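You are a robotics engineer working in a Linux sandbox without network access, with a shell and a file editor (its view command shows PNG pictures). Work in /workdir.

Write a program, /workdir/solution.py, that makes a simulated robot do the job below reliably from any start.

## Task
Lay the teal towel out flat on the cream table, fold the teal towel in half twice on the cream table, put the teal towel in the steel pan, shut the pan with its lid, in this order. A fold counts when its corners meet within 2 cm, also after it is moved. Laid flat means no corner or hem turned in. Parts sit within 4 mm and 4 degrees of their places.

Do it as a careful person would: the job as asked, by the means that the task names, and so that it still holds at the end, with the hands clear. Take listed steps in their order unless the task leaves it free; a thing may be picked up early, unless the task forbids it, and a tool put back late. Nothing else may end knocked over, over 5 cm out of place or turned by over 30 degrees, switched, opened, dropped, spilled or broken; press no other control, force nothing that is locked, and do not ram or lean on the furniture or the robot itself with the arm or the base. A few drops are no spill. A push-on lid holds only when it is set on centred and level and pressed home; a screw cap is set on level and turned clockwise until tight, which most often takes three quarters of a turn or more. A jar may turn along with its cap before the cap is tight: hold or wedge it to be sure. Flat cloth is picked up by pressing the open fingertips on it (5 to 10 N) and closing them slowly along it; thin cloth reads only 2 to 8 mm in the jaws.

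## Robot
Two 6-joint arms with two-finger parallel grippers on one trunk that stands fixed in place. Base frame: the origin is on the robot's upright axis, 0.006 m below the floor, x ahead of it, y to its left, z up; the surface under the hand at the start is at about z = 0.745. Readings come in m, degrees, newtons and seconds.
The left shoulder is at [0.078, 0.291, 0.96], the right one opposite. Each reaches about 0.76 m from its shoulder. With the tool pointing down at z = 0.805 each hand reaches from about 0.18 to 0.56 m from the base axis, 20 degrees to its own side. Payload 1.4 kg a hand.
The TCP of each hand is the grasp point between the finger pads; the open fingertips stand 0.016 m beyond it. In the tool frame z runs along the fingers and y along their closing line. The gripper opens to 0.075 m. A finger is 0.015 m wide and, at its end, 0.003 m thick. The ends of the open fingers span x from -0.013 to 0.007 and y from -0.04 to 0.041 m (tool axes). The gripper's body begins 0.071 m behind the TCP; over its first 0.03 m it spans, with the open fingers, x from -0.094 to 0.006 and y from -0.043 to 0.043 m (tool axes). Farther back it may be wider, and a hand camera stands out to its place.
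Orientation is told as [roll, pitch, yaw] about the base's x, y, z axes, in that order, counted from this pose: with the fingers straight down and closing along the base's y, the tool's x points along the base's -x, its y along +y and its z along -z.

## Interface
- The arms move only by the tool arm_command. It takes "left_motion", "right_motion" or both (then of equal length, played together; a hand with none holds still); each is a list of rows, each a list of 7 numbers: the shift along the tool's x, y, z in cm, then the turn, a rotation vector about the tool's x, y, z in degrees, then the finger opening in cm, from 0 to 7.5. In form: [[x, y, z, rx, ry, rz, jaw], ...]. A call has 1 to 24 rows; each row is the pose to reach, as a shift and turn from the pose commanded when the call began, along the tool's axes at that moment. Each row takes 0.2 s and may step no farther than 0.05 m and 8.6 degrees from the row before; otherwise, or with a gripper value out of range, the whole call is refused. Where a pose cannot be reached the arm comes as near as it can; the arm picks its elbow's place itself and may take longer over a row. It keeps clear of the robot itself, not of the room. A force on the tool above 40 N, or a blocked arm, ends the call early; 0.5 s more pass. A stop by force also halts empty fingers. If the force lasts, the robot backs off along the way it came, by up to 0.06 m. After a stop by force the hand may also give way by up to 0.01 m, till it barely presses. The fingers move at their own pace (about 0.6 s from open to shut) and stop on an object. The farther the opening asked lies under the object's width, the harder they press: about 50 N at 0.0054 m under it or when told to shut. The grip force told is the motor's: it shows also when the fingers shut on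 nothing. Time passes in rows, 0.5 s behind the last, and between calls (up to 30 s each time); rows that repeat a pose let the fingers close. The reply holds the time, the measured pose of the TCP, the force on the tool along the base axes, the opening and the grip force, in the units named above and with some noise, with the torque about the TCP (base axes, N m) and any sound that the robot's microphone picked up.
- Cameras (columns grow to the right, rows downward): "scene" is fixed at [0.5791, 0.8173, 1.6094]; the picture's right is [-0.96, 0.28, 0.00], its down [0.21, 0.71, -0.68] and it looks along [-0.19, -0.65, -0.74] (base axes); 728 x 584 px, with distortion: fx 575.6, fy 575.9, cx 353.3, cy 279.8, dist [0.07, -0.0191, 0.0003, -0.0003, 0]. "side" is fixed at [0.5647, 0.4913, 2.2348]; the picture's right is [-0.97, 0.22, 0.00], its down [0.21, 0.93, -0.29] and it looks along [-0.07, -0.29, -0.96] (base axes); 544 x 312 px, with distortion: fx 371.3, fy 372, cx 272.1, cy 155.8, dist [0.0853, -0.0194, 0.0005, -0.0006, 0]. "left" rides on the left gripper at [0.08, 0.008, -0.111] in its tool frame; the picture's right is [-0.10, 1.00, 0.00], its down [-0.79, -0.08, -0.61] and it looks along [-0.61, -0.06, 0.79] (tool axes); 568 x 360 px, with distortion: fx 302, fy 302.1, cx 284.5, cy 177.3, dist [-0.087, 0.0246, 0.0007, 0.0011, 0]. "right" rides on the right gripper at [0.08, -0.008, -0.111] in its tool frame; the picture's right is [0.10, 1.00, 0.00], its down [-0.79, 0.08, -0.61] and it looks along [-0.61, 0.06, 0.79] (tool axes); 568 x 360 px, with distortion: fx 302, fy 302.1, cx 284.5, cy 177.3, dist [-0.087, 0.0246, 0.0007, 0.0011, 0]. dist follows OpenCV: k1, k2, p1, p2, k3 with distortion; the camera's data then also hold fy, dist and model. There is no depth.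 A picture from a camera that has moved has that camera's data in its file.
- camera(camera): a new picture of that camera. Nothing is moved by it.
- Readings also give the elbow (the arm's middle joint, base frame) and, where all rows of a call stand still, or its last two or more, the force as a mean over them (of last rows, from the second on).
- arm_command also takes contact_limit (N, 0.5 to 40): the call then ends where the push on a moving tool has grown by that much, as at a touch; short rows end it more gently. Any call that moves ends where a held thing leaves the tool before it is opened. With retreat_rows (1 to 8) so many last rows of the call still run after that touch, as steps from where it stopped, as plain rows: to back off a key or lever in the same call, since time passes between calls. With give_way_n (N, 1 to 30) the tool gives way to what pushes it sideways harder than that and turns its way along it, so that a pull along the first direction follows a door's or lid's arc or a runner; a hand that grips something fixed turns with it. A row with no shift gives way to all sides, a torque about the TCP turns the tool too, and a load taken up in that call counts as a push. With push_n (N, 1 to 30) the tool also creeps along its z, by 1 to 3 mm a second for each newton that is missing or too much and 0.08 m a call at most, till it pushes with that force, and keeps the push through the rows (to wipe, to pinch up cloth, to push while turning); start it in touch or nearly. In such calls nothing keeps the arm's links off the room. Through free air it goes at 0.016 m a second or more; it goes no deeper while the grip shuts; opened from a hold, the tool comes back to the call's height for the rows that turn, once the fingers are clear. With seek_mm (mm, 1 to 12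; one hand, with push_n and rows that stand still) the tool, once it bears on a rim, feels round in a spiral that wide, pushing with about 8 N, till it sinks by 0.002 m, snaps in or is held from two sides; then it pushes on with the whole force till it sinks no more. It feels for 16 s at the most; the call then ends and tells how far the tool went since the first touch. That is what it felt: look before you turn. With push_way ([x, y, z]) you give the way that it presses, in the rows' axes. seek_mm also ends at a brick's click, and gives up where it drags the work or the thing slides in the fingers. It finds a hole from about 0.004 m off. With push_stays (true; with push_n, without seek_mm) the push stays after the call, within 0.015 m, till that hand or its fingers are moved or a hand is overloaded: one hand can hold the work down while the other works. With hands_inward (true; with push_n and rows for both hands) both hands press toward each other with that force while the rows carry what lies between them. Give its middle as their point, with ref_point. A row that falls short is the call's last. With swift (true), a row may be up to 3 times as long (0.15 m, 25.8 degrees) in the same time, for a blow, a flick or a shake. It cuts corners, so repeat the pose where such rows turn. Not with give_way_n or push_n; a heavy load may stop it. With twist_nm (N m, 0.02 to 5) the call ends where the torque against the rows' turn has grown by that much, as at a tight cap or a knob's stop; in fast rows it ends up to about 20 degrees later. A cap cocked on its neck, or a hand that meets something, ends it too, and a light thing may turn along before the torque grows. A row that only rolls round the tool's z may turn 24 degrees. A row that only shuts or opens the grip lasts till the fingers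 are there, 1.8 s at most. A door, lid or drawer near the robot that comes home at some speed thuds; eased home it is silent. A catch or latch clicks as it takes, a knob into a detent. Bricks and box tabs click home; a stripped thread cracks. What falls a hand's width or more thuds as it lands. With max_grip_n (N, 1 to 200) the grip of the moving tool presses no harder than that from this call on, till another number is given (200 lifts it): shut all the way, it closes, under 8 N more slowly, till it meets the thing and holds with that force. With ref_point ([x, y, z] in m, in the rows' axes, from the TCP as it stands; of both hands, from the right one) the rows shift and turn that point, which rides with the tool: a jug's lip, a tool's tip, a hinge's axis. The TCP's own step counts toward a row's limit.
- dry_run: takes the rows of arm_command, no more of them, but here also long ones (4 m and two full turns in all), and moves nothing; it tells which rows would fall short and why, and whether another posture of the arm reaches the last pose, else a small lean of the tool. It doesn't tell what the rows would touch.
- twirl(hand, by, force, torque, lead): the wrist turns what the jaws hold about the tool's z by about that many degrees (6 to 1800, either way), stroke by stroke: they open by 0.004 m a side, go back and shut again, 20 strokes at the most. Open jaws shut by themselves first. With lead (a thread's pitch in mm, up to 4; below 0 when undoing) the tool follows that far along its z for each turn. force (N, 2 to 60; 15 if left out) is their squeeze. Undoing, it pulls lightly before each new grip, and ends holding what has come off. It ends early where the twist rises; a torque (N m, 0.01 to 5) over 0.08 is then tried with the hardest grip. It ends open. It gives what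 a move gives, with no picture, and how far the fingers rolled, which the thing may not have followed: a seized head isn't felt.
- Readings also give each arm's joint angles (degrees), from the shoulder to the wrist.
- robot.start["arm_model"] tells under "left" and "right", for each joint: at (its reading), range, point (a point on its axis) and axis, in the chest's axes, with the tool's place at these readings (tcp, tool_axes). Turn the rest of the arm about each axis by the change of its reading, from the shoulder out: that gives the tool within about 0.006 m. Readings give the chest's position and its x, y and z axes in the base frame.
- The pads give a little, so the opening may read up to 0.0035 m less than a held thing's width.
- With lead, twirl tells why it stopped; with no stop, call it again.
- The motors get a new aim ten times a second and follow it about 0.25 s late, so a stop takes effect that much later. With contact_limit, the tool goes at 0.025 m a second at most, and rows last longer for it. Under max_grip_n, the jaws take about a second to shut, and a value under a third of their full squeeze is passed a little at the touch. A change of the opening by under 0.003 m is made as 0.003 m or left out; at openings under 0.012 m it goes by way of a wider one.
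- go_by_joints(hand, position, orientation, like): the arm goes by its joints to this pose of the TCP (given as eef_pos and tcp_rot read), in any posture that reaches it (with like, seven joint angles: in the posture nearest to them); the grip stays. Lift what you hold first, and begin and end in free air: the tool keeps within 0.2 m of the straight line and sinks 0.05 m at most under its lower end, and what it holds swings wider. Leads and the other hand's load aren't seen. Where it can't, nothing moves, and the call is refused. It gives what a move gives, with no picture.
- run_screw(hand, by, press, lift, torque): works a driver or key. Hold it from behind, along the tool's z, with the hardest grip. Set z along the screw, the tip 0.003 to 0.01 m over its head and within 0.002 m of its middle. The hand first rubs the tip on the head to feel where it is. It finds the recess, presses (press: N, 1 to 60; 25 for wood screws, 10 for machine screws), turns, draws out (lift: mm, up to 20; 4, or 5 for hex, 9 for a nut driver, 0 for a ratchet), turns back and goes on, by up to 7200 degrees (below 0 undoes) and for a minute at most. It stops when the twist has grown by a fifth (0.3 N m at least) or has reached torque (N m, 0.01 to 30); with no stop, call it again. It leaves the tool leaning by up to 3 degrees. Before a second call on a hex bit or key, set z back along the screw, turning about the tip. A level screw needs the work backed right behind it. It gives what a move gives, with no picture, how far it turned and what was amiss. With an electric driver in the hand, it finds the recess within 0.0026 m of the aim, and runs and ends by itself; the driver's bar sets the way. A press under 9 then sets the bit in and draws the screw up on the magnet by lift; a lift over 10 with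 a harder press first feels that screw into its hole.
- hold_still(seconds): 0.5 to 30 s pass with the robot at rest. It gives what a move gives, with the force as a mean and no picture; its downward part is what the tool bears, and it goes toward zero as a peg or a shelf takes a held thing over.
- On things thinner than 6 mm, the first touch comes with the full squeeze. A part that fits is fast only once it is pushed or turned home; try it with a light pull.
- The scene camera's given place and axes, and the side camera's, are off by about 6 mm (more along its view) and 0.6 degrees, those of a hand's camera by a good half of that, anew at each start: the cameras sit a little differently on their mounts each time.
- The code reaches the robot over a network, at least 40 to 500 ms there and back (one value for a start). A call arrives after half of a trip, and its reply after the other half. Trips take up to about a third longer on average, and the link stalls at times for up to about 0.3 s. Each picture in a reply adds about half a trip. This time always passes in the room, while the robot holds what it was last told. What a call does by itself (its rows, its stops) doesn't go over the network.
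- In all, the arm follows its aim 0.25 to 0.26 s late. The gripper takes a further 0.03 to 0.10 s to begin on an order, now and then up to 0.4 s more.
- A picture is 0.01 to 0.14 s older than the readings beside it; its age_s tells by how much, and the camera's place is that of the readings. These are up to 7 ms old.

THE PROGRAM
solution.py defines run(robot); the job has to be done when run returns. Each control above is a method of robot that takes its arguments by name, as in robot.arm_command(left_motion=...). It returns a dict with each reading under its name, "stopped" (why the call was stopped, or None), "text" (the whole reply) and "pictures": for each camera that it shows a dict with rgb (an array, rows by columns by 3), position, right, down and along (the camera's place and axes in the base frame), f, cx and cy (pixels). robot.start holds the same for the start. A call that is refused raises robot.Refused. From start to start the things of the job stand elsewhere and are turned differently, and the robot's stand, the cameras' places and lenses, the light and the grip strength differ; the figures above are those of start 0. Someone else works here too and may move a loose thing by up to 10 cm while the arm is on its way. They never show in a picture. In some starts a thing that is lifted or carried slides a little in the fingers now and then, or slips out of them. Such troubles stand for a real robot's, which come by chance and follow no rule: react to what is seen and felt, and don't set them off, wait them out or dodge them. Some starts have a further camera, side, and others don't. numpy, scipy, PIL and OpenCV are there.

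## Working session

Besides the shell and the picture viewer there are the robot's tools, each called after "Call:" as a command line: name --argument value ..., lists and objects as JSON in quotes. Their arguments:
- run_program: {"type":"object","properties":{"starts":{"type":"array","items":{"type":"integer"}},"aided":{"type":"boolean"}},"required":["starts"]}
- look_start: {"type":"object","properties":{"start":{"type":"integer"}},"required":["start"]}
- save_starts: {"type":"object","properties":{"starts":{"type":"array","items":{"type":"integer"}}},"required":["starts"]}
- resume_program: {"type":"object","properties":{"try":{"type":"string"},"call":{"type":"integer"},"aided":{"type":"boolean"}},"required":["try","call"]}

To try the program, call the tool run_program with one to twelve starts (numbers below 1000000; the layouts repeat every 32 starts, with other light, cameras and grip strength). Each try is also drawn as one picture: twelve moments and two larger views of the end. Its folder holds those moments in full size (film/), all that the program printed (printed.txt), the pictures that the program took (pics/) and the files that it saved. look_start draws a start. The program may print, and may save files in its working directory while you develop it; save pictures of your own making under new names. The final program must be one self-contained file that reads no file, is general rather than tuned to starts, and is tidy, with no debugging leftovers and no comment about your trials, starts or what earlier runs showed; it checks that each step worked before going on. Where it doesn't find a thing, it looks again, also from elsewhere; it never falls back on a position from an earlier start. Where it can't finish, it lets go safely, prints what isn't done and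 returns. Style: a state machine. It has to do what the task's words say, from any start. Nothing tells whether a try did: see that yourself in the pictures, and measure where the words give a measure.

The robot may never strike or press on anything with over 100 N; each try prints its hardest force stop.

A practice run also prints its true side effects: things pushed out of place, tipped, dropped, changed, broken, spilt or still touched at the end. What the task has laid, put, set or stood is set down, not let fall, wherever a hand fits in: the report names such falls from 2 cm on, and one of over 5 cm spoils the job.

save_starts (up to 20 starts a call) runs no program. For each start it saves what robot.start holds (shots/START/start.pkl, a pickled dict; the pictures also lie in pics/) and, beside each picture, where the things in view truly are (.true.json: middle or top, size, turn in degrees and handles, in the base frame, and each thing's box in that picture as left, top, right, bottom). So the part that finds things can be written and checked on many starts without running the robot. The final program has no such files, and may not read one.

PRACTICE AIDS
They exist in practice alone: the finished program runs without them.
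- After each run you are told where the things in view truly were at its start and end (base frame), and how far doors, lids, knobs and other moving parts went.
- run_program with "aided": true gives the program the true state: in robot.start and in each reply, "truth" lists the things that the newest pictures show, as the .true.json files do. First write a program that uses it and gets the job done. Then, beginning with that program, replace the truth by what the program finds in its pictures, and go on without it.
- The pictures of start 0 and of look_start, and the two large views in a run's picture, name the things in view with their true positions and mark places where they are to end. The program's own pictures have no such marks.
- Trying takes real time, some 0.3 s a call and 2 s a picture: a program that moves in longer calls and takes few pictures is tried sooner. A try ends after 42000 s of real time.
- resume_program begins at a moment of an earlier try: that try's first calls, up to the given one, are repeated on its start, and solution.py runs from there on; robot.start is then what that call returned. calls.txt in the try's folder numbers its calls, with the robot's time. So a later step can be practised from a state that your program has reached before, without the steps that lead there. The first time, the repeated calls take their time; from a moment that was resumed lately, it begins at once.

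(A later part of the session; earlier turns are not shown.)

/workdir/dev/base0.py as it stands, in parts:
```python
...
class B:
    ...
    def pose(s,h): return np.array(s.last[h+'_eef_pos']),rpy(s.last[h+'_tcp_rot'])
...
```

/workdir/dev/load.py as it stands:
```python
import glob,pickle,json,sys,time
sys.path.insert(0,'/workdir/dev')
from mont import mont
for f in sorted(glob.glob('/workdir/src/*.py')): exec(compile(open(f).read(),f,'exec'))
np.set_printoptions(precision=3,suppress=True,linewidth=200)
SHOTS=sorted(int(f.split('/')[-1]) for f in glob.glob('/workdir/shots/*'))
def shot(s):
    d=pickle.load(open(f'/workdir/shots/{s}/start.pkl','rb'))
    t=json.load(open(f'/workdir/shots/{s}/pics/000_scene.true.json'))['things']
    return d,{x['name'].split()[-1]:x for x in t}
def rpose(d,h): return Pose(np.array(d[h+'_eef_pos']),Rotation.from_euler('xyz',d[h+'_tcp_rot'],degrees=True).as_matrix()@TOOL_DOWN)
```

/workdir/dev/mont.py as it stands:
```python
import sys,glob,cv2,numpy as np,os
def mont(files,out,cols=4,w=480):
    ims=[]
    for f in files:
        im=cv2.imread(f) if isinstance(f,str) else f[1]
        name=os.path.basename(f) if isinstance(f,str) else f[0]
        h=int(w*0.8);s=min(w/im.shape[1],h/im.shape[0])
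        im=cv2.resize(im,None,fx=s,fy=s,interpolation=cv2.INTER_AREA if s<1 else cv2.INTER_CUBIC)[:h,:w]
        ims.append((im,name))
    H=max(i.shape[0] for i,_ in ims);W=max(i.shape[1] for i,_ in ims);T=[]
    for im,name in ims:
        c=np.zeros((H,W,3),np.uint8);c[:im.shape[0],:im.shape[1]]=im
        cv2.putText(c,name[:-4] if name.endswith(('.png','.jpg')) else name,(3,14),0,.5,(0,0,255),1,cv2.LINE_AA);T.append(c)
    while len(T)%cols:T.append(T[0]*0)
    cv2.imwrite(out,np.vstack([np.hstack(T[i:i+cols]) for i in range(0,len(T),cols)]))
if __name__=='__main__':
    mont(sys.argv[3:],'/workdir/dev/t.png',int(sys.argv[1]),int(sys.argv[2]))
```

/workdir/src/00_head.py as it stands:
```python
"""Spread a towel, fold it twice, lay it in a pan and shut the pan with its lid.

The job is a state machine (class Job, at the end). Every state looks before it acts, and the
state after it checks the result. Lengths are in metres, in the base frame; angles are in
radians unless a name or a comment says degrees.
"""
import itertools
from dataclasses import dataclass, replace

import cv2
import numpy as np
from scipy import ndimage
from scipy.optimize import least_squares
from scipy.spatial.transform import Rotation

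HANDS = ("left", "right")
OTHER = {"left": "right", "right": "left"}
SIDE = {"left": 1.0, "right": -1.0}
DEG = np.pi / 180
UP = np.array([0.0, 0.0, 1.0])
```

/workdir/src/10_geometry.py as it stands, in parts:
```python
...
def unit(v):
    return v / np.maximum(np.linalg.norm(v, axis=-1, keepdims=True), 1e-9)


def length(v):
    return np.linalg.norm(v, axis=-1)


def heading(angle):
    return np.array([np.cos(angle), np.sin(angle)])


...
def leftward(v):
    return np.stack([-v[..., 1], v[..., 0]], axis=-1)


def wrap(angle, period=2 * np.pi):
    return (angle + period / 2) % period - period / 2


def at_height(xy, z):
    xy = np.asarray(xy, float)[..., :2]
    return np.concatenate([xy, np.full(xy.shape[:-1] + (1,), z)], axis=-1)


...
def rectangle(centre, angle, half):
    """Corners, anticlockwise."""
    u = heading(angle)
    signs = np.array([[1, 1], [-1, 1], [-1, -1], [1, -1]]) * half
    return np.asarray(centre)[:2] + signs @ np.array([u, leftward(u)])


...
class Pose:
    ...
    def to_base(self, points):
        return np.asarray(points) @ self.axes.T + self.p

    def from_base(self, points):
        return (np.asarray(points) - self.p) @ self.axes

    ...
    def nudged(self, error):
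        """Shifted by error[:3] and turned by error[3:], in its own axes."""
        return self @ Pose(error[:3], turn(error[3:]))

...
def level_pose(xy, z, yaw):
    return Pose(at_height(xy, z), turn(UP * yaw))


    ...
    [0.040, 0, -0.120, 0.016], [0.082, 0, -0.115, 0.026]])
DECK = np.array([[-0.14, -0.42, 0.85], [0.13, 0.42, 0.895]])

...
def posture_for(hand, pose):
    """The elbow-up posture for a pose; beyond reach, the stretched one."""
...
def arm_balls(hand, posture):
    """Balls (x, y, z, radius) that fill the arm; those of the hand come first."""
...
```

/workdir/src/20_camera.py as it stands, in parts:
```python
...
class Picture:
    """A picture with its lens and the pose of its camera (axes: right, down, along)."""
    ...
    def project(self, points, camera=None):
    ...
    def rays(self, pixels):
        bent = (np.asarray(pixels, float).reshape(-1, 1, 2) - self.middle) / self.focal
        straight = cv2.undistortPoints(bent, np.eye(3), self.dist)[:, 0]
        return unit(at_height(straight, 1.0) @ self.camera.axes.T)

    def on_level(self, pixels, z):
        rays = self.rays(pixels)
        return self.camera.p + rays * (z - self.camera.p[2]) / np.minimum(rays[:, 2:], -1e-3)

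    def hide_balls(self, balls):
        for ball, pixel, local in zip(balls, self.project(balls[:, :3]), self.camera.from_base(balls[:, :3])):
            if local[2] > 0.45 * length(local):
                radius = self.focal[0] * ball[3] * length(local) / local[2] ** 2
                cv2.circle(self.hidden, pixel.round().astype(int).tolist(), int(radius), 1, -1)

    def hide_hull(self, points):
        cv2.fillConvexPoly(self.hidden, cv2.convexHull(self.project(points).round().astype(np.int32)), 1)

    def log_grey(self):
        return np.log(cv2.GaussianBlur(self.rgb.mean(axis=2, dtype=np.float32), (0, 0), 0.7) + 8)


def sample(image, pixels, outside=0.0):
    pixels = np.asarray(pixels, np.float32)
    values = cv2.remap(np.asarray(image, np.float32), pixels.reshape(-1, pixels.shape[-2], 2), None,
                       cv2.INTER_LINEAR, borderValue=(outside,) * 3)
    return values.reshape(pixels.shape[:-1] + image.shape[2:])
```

View /workdir/dev/t.png

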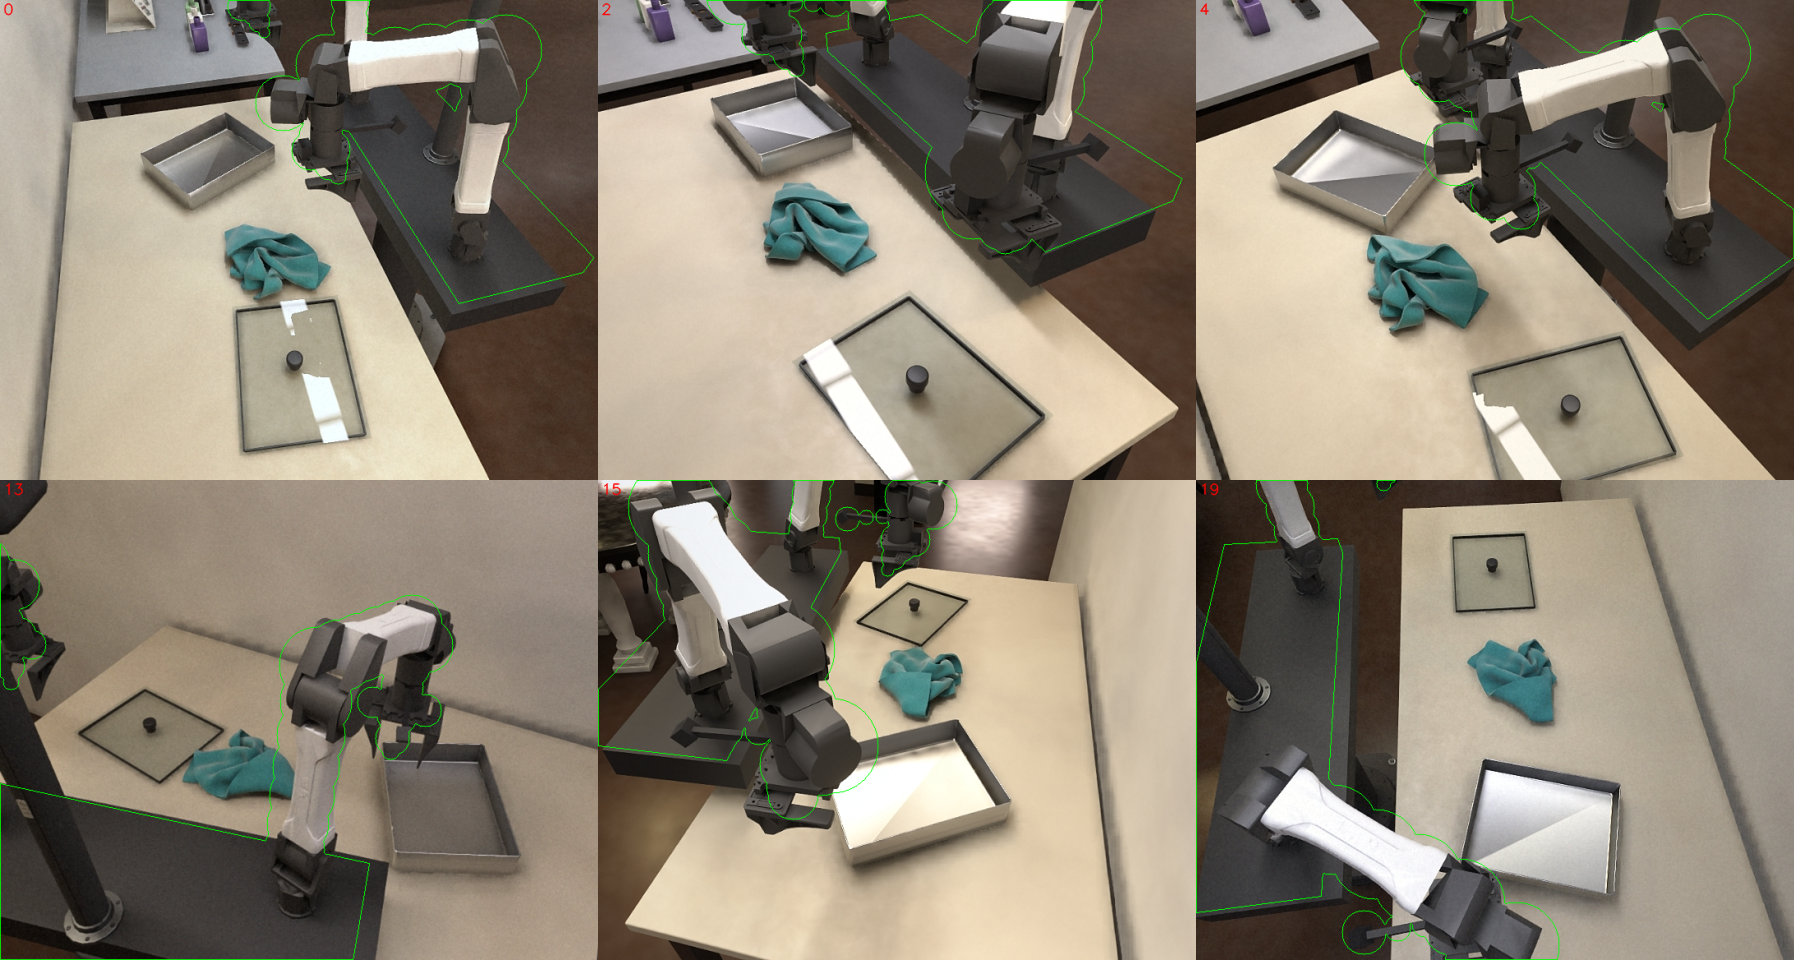

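```bash
cd /workdir; cat > dev/t1.py <<'E'
exec(open('dev/load.py').read())
def tri(obs):
    A=np.zeros((3,3));b=np.zeros(3)
    for s,uv in obs:
        p=Picture('scene',shot(s)[0]['pictures']['scene']);r=p.rays(np.array(uv)*728/598)[0];M=np.eye(3)-np.outer(r,r);A+=M;b+=M@p.camera.p
    return np.linalg.solve(A,b)
print(tri([(0,(452,315)),(4,(516,333)),(2,(445,259))]),tri([(0,(449,331)),(4,(494,349)),(2,(437,286))]),tri([(0,(565,287)),(2,(556,210))]))
for s,uv in[(13,(391,380)),(0,(452,315)),(0,(565,287)),(19,(158,66)),(15,(117,272))]:
    p=Picture('scene',shot(s)[0]['pictures']['scene']);print([p.on_level(np.array(uv)*728/598,z)[0] for z in(.87,.895)])
E
python3 dev/t1.py
```

```text
[0.162 0.448 0.871] [0.145 0.431 0.783] [-0.044  0.46   0.892]
[array([ 0.162, -0.454,  0.87 ]), array([ 0.144, -0.453,  0.895])]
[array([0.165, 0.449, 0.87 ]), array([0.179, 0.462, 0.895])]
[array([-0.067,  0.452,  0.87 ]), array([-0.045,  0.464,  0.895])]
[array([0.165, 0.418, 0.87 ]), array([0.172, 0.389, 0.895])]
[array([ 0.116, -0.423,  0.87 ]), array([ 0.132, -0.444,  0.895])]
```

```bash
cd /workdir; python3 - <<'E'
s=open('src/10_geometry.py').read()
s=s.replace('DECK = np.array([[-0.14, -0.42, 0.85], [0.13, 0.42, 0.895]])','DECK = np.array([[-0.08, -0.452, 0.80], [0.162, 0.452, 0.88]])\nMAST = np.array([[-0.03, -0.03, 0.88], [0.03, 0.03, 1.45]])')
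open('src/10_geometry.py','w').write(s)
s=open('src/20_camera.py').read()
s=s.replace('''    def log_grey(self):''','''    def hide_fingers(self, tool, jaw):
        """Mask the fingers and the body of a hand."""
        for side in (1, -1):
            self.hide_hull(tool.to_base((FINGER + [0, jaw / 2, 0]) * [1, side, 1]))
        self.hide_hull(tool.to_base(box_corners(PALM)))

    def log_grey(self):''')
open('src/20_camera.py','w').write(s)
s=open('src/10_geometry.py').read()
s=s.replace('DECK = np','''FINGER = np.array([[0.009, -0.003, 0.018], [0.009, 0.006, 0.018], [-0.015, -0.003, 0.018], [-0.075, -0.003, -0.06],
                   [-0.004, -0.003, -0.072], [-0.004, 0.029, -0.072], [-0.004, 0.033, -0.055], [-0.075, 0.033, -0.06]])
PALM = np.array([[-0.094, -0.062, -0.101], [0.0, 0.062, -0.063]])
DECK = np''')
s+='''

def box_corners(box):
    return np.array(list(itertools.product(*box.T)))
'''
open('src/10_geometry.py','w').write(s)
E
cat > src/30_rigid.py <<'E'


# ---------------------------------------------------------------- finding the lid and the pan

@dataclass(frozen=True)
class Frame:
    """The rectangle by which a thing is seen: half sides and height over the thing's foot."""
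    half: tuple
    height: float
    dark_line: bool

    def points(self, count=24):
        """Points along the sides, and the direction of the side at each."""
        corners = at_height(rectangle([0, 0], 0, self.half), self.height)
        sides = np.roll(corners, -1, axis=0) - corners
        share = np.linspace(0.04, 0.96, count)[None, :, None]
        return (corners[:, None] + share * sides[:, None]).reshape(-1, 3), np.repeat(unit(sides), count, axis=0)


FRAMES = {"lid": Frame((0.107, 0.142), 0.0025, True), "pan": Frame((0.112, 0.147), 0.060, False)}
OUTER_HALF = np.array([0.115, 0.150])


def teal_share(picture):
    """How far each pixel is towel: 0 for not at all, 1 for wholly."""
    red, green, blue = np.moveaxis(cv2.GaussianBlur(picture.rgb.astype(np.float32), (0, 0), 0.7), 2, 0)
    cyan = (green + blue) / 2
    return np.clip(0.5 + 4 * ((cyan - red) / (cyan + 12) - 0.09), 0, 1) * (np.abs(green - blue) < 0.3 * cyan + 6)


def plan_grid(centre, angle, reach, cell):
    """A turned square of places on the table."""
    steps = np.arange(-reach, reach, cell)
    u = heading(angle)
    return np.asarray(centre)[:2] + steps[None, :, None] * u + steps[:, None, None] * leftward(u)


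def side_scores(plan, half, dark_line):
    """For each cell as the middle: how well two sides along the rows show (half: in cells)."""
    before, after = np.roll(plan, 3 if dark_line else 1, axis=0), np.roll(plan, -3 if dark_line else -1, axis=0)
    if dark_line:
        line = (np.minimum(before, after) - plan) / 0.3
    else:
        along = np.abs(np.roll(plan, 1, axis=1) - np.roll(plan, -1, axis=1))
        line = (np.abs(before - after) - 1.5 * along - 0.02) / 0.15
    line = cv2.dilate(np.nan_to_num(np.clip(line, 0, 1), nan=0.25), np.ones((2, 1), np.uint8))
    side = cv2.blur(line, (2 * half[0] - 3, 2), anchor=(-1, 0))
    return (np.roll(side, half[1], axis=0) + np.roll(side, -half[1], axis=0)) / 2


def search_frame(picture, name, table_z, centre=(0.45, 0.0), reach=0.95, avoid=None):
    """The best place for the lid or the pan in one picture, and a score from 0 to 1."""
    frame, cell = FRAMES[name], 0.003
    grey = picture.log_grey()
    grey[(picture.hidden > 0) | ndimage.binary_dilation(teal_share(picture) > 0.5, iterations=3)] = np.nan
    if avoid is not None:
        outline = at_height(rectangle(avoid.p, avoid.yaw, OUTER_HALF + 0.01), avoid.p[2])
        cv2.fillConvexPoly(grey, picture.project(outline).astype(np.int32), np.nan)
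    grid = plan_grid(centre, 0, reach, cell)
    levels = [(frame.height, 1.0)] if frame.dark_line else [(frame.height, 0.7), (0.002, 0.3)]
    plans = [sample(grey, picture.project(at_height(grid, table_z + z)), np.nan) for z, _ in levels]
    middle, best = reach / cell, (0.0, None)
    cells = np.round(np.array(frame.half) / cell).astype(int).tolist()
    for angle in np.arange(0, 180, 3) * DEG:
        spin = cv2.getRotationMatrix2D((middle, middle), angle / DEG, 1.0)
        score = 0
        for plan, (_, weight) in zip(plans, levels):
            spun = cv2.warpAffine(plan, spin, plan.shape, borderValue=np.nan)
            score = score + weight * np.sqrt(np.abs(side_scores(spun, cells, frame.dark_line)
                                                    * side_scores(cv2.transpose(spun), cells[::-1], frame.dark_line).T))
        _, top, _, (column, row) = cv2.minMaxLoc(score)
        if top > best[0]:
            place = level_pose(centre, table_z, angle).to_base([column * cell - reach, row * cell - reach, 0])
            best = (top, level_pose(place, table_z, angle))
    return best
E
cat > dev/t1.py <<'E'
exec(open('dev/load.py').read())
def pic(d,name):
    p=Picture(name,d['pictures'][name])
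    for h in HANDS:
        q=posture_for(h,rpose(d,h))
        if h!=name:p.hide_balls(arm_balls(h,q))
        if h==name or name=='scene':p.hide_fingers(rpose(d,h),.075)
    if name=='scene':p.hide_hull(box_corners(DECK));p.hide_hull(box_corners(MAST))
    return p
if __name__=='__main__':
  for s in SHOTS:
    d,t=shot(s);p=pic(d,'scene');t0=time.time()
    a,lid=search_frame(p,'lid',.74);b,pan=search_frame(p,'pan',.74,avoid=lid)
    print(s,*[f"{n} {sc:.2f} {((x.p[:2]-t[n]['centre'][:2])*1000).round()} {wrap(x.yaw/DEG-t[n]['yaw'],180):.0f}" for n,sc,x in(('lid',a,lid),('pan',b,pan))],round(time.time()-t0,1),end=' | ' if s%2==0 else '\n')
  ims=[]
  for s in (0,2,4,13,15,19):
    p=pic(shot(s)[0],HANDS[s%2])
    im=p.rgb[...,::-1].copy();cv2.drawContours(im,cv2.findContours(p.hidden,cv2.RETR_LIST,1)[0],-1,(0,255,0),1);cv2.drawContours(im,cv2.findContours((teal_share(p)>.5).astype(np.uint8),cv2.RETR_LIST,1)[0],-1,(0,0,255),1);ims.append((str(s),im))
  mont(ims,'dev/t.png',3,568)
E
python3 dev/t1.py
```

```text
0 lid 0.87 [-7.  6.] 0 pan 0.77 [-15.   8.] 0 1.4 | 1 lid 0.88 [-1. -4.] 1 pan 0.83 [ 6. -2.] 0 1.5
2 lid 0.75 [-2.  1.] 1 pan 0.76 [-2. 17.] 2 1.4 | 3 lid 0.79 [-11.  11.] 2 pan 0.90 [ 0. -3.] 0 1.5
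4 lid 0.76 [2. 1.] 1 pan 0.79 [-2.  1.] 0 1.4 | 5 lid 0.74 [  4. -11.] 0 pan 0.71 [ 8. -2.] 0 1.3
6 lid 0.85 [-1.  1.] 1 pan 0.82 [-3. -8.] 0 1.3 | 7 lid 0.76 [-11.  -8.] 0 pan 0.60 [-10. -16.] 0 1.4
8 lid 0.72 [3. 8.] 0 pan 0.68 [ 6. 19.] 2 1.4 | 9 lid 0.87 [16.  8.] 0 pan 0.38 [ 153. -161.] -72 1.4
10 lid 0.99 [22. 22.] 0 pan 0.90 [13. 12.] 0 1.3 | 11 lid 0.89 [-1.  6.] 0 pan 0.77 [-1.  6.] -1 1.3
12 lid 0.81 [-8. -3.] -1 pan 0.86 [ 2. -2.] 0 1.3 | 13 lid 0.92 [  2. -20.] 0 pan 0.66 [  8. -21.] 0 1.4
14 lid 0.88 [-1. 28.] 0 pan 0.91 [ 1. 13.] -2 1.4 | 15 lid 0.92 [-12. -18.] 0 pan 0.70 [-8. -6.] 0 1.3
16 lid 0.77 [15. -6.] 2 pan 0.62 [ 16. -14.] 0 1.4 | 17 lid 0.92 [22.  8.] 0 pan 0.52 [21. 14.] -2 1.5
18 lid 0.79 [-7.  5.] -1 pan 0.81 [-11.  -0.] 1 1.3 | 19 lid 0.94 [-4.  1.] 0 pan 0.81 [7. 1.] 0 1.3
20 lid 0.86 [-10. -13.] -1 pan 0.63 [-11.  -9.] -1 1.3 | 21 lid 0.90 [-8. 19.] -2 pan 0.93 [-9. 13.] -1 1.4
22 lid 0.97 [2. 9.] 1 pan 0.87 [6. 1.] 1 1.5 | 23 lid 0.71 [-5. 43.] 0 pan 0.94 [-5. 16.] 0 1.4
24 lid 0.75 [ 1. -2.] 0 pan 0.84 [-1.  6.] -1 1.3 | 25 lid 0.96 [9. 7.] 1 pan 0.68 [19.  3.] -1 1.4
26 lid 0.83 [ 1. -5.] 0 pan 0.53 [9. 7.] -1 1.4 | 27 lid 0.83 [-12.   9.] -1 pan 0.77 [-7.  5.] 0 1.4
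28 lid 0.98 [-5. -1.] -1 pan 0.90 [-3. -7.] 0 1.4 | 29 lid 0.83 [  2. -19.] 1 pan 0.89 [  2. -12.] -1 1.5
30 lid 0.95 [6. 8.] -2 pan 0.94 [ 0. -2.] 1 1.4 | 31 lid 0.73 [ 3. -7.] 2 pan 0.71 [ 11. -13.] 0 1.4
32 lid 0.86 [-13.   3.] 0 pan 0.85 [-6. -3.] 0 1.3 | 33 lid 0.85 [-4.  2.] 1 pan 0.56 [-3.  3.] 0 1.4
41 lid 0.88 [ 2. -7.] 0 pan 0.64 [  3. -12.] 0 1.3
45 lid 0.69 [ 7. 10.] 0 pan 0.72 [14. 23.] 0 1.4
64 lid 0.76 [ -2. -23.] 0 pan 0.84 [  2. -12.] 0 1.5 | 73 lid 0.94 [-13. -19.] 0 pan 0.52 [-20. -37.] 0 1.4
1000 lid 0.93 [ 2. 11.] 0 pan 0.88 [-3. 18.] -1 1.4 | 1001 lid 0.90 [-3.  3.] 0 pan 0.64 [-8.  8.] 0 1.4
```

View /workdir/dev/t.png

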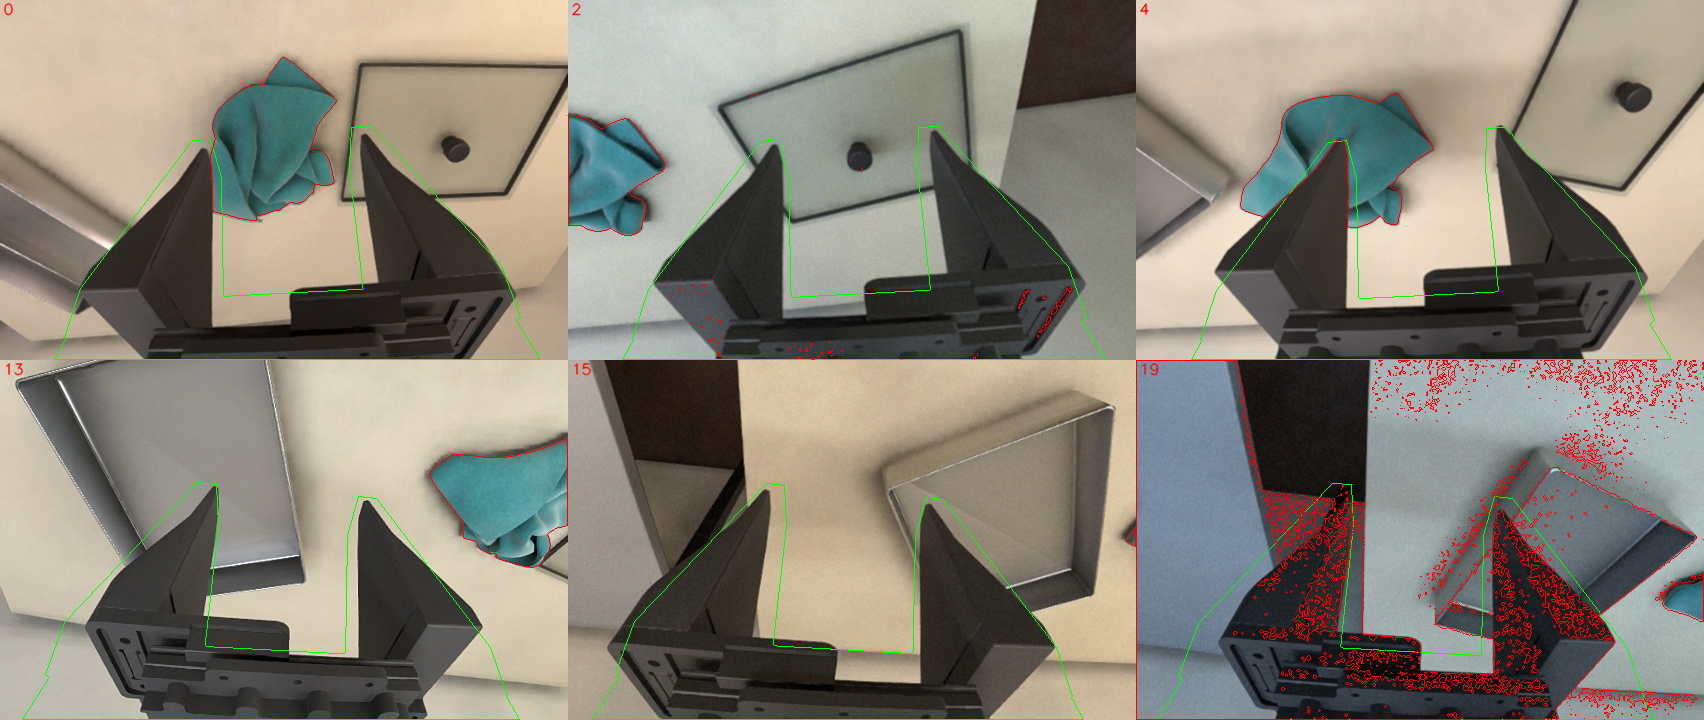

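```bash
cd /workdir; df -h . | tail -1; python3 - <<'E'
s=open('src/30_rigid.py').read()
a=s.index('def teal_share');b=s.index('def plan_grid')
s=s[:a]+s[b:]
s=s.replace('''    grey = picture.log_grey()
    grey[(picture.hidden > 0) | ndimage.binary_dilation(teal_share(picture) > 0.5, iterations=3)] = np.nan
''','''    grey = picture.clear_grey.copy()
''')
s+='''

@dataclass
class Sighting:
    """Where the points of a thing's frame were seen, each across its side only."""
    picture: Picture
    name: str
    points: np.ndarray
    pixels: np.ndarray
    normals: np.ndarray

    def misses(self, place, camera=None):
        return np.sum((self.picture.project(place.to_base(self.points), camera) - self.pixels) * self.normals, -1)


def sight_frame(picture, name, place, window, camera=None):
    """Look for the frame's sides within so many pixels of where they are expected."""
    frame = FRAMES[name]
    points, sides = frame.points()
    pixels = picture.project(place.to_base(points), camera)
    normals = leftward(unit(picture.project(place.to_base(points + 0.002 * sides), camera) - pixels))
    distance = length(place.to_base(points) - picture.camera.p)
    width = np.clip(picture.focal[0] * (0.005 if frame.dark_line else 0.002) / distance, 2.5, 10)[:, None]
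    steps = np.arange(-window - 10, window + 10.1, 0.5)
    across = pixels[:, None] + steps[None, :, None] * normals[:, None]
    image = picture.dark_lines if frame.dark_line else picture.clear_grey
    profile = np.mean([sample(image, across + k * leftward(normals)[:, None], np.nan) for k in (-2, 0, 2)], axis=0)
    response = profile if frame.dark_line else 8 * np.abs(np.gradient(profile, axis=1))
    ranked = np.nan_to_num(response) * (np.abs(steps) <= window) * (1 - 0.5 * np.abs(steps) / window)
    peak = np.argmax(ranked, axis=1)
    top = response[np.arange(len(peak)), peak][:, None]
    weights = np.where(np.abs(steps - steps[peak][:, None]) <= width, np.maximum(response - 0.4 * top, 0), 0)
    offset = np.sum(weights * steps, axis=1) / (np.sum(weights, axis=1) + 1e-9)
    seen = np.isfinite(offset) & (top[:, 0] > 0.15) & (ranked.max(axis=1) > 0)
    return Sighting(picture, name, points[seen], (pixels + offset[:, None] * normals)[seen], normals[seen])


def robust(misses, scale=1.0):
    """Residuals whose squares add up to a Cauchy loss."""
    return np.sign(misses) * scale * np.sqrt(np.log1p((misses / scale) ** 2))


def frame_response(picture, name, pixels, along):
    """How well a frame shows at these pixels (..., points, 2), with its sides running along."""
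    if FRAMES[name].dark_line:
        lines = cv2.GaussianBlur(np.nan_to_num(np.minimum(picture.dark_lines, 0.6), nan=0.04), (0, 0), 2.5)
        return sample(lines, pixels, 0.04).mean(axis=-1)
    down, right = np.nan_to_num(np.gradient(picture.clear_grey))
    size = np.hypot(right, down) + 1e-6
    gain = np.clip(size - 0.012, 0, 0.05) / size ** 2
    field = cv2.GaussianBlur(np.dstack([gain * (right ** 2 - down ** 2), gain * 2 * right * down]), (0, 0), 2.5)
    wanted = -np.stack([along[:, 0] ** 2 - along[:, 1] ** 2, 2 * along[:, 0] * along[:, 1]], axis=-1)
    return np.sqrt(np.maximum(np.sum(sample(field, pixels) * wanted, axis=-1), 0)).mean(axis=-1)


def sight_from_unsure_camera(picture, name, place):
    """Sight a frame though the camera may be turned by some degrees from its told pose."""
    points, sides = FRAMES[name].points(12)
    along = unit(picture.project(place.to_base(points + 0.002 * sides)) - picture.project(place.to_base(points)))
    turns = np.array(list(itertools.product(np.arange(-9, 9.1), np.arange(-9, 9.1), np.arange(-6, 6.1, 2)))) * DEG
    local = picture.camera.from_base(place.to_base(points)) @ Rotation.from_rotvec(turns).as_matrix()
    scores = frame_response(picture, name, picture.project(picture.camera.to_base(local)), along)
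    error = np.r_[np.zeros(3), turns[np.argmax(scores)]]
    for window in (10, 6, 3):
        sighting = sight_frame(picture, name, place, window, picture.camera.nudged(error))
        error = least_squares(lambda e: np.r_[robust(sighting.misses(place, picture.camera.nudged(e)), window / 4),
                                              e[:3] / 0.005, e[3:] / 0.05], error, x_scale=0.01).x
    return sighting


def refine_place(pictures, name, place, windows=(6, 3, 2), free=False):
    """Fit a thing's place (if free, also its height and lean); gives it and the share of points that agree."""
    spread = np.array([0.02, 0.02, 0.01, 0.05, 0.05, 0.1] if free else [0.02, 0.02, 0, 0, 0, 0.1])
    sightings = []
    for window in windows:
        sightings = [sight_frame(picture, name, place, window) for picture in pictures]

        def residuals(x):
            moved = place.nudged(x * spread)
            return np.concatenate([robust(s.misses(moved), window / 3) for s in sightings] + [x])

        place = place.nudged(least_squares(residuals, np.zeros(6)).x * spread)
    agreeing = sum(np.sum(np.abs(s.misses(place)) < 1.5) for s in sightings)
    points = place.to_base(FRAMES[name].points()[0])
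    in_view = sum(np.isfinite(sample(p.clear_grey, p.project(points), np.nan)).sum() for p in pictures)
    return place, agreeing / max(in_view, 30)
'''
open('src/30_rigid.py','w').write(s)
s=open('src/20_camera.py').read()
a=s.index('    def log_grey');b=s.index('def sample')
s=s[:a]+'''    @cached_property
    def smooth(self):
        return cv2.GaussianBlur(self.rgb.astype(np.float32), (0, 0), 0.7)

    @cached_property
    def tealness(self):
        """How much more green and blue than red each pixel is, beyond the bright table's share."""
        red, green, blue = np.moveaxis(self.smooth + 6, 2, 0)
        ratio = np.log((green + blue) / 2 / red)
        bright = red >= 0.75 * np.percentile(red[::4, ::4], 96)
        return ratio - np.percentile(ratio[bright], 30)

    @cached_property
    def towel(self):
        """Mask of the teal pixels."""
        _, green, blue = np.moveaxis(self.smooth + 6, 2, 0)
        sure = ((self.tealness > 0.5) & (np.abs(np.log(green / blue)) < 0.32)).astype(np.uint8)
        sure = cv2.morphologyEx(sure, cv2.MORPH_OPEN, disc(1))
        grown = ndimage.binary_dilation(sure, iterations=5, mask=self.tealness > 0.29).astype(np.uint8)
        return cv2.morphologyEx(grown, cv2.MORPH_CLOSE, disc(2))

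    @cached_property
    def grey(self):
        return np.log(self.smooth.mean(axis=2) + 8)

    @cached_property
    def clear_grey(self):
        """Log brightness; not a number on the robot and on the towel."""
        return np.where(cv2.dilate(self.hidden | self.towel, disc(3)) > 0, np.float32(np.nan), self.grey)

    @cached_property
    def dark_lines(self):
        lines = cv2.morphologyEx(self.grey, cv2.MORPH_BLACKHAT, disc(9 if self.name in HANDS else 4))
        return np.where(np.isnan(self.clear_grey), np.float32(np.nan), lines)


def disc(radius):
    return cv2.getStructuringElement(cv2.MORPH_ELLIPSE, (2 * radius + 1,) * 2)


'''+s[b:]
open('src/20_camera.py','w').write(s)
s=open('src/00_head.py').read()
s=s.replace('replace\n','replace\nfrom functools import cached_property\n')
open('src/00_head.py','w').write(s)
E
cat > dev/t2.py <<'E'
src=open('dev/t1.py').read();exec(src[:src.index("if __name")])
def tips(dark,p,tool):
    out=[]
    for side in(1,-1):
        u,v=p.project(tool.to_base([.005,side*.039,.016])).astype(int)
        w=dark[v-30:v+50,u-35:u+35];m=w<(np.percentile(w,90)+np.percentile(w[-15:],10))/2
        lab,n=ndimage.label(m);k=np.bincount(lab[-1][lab[-1]>0]).argmax();r,c=np.nonzero(lab==k);t=r<=r.min()+1
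        out.append([u-35+c[t].mean(),v-30+r.min()-.5] if r.min()>3 and t.sum()<16 else [np.nan]*2)
    return np.array(out)
for h in HANDS:
    A=[]
    for s in SHOTS:
        d,t=shot(s);p=pic(d,h);tool=rpose(d,h);uv=tips(p.smooth.mean(2),p,tool)
        if np.isnan(uv).any():continue
        r=p.rays(uv)@tool.axes;c=tool.from_base(p.camera.p);A.append(np.r_[(c+r*(.016-c[2])/r[:,2:])[:,:2].ravel(),c,p.focal[0]/1000])
    A=np.array(A)*1000;print(h,len(A),np.median(A,0),A.std(0),np.median(A[:,1]-A[:,3]),np.std(A[:,1]-A[:,3]),A[:,-1].min(),A[:,-1].max())
E
python3 dev/t2.py
```

```text
/dev/vda        252G  1.7G   80G   3% /
left 23 [   7.041   41.468    7.793  -37.317   80.752    9.633 -110.679  302.   ] [3.332 3.49  4.36  6.665 0.249 0.176 0.239 0.   ] 78.47941158027612 7.325327390120749 302.0 302.0
right 18 [   5.126   39.207    5.543  -39.796   79.723   -8.477 -111.116  302.   ] [2.209 2.038 3.162 4.291 0.201 0.206 0.225 0.   ] 79.64659637559524 4.157071213343873 302.0 302.0
```

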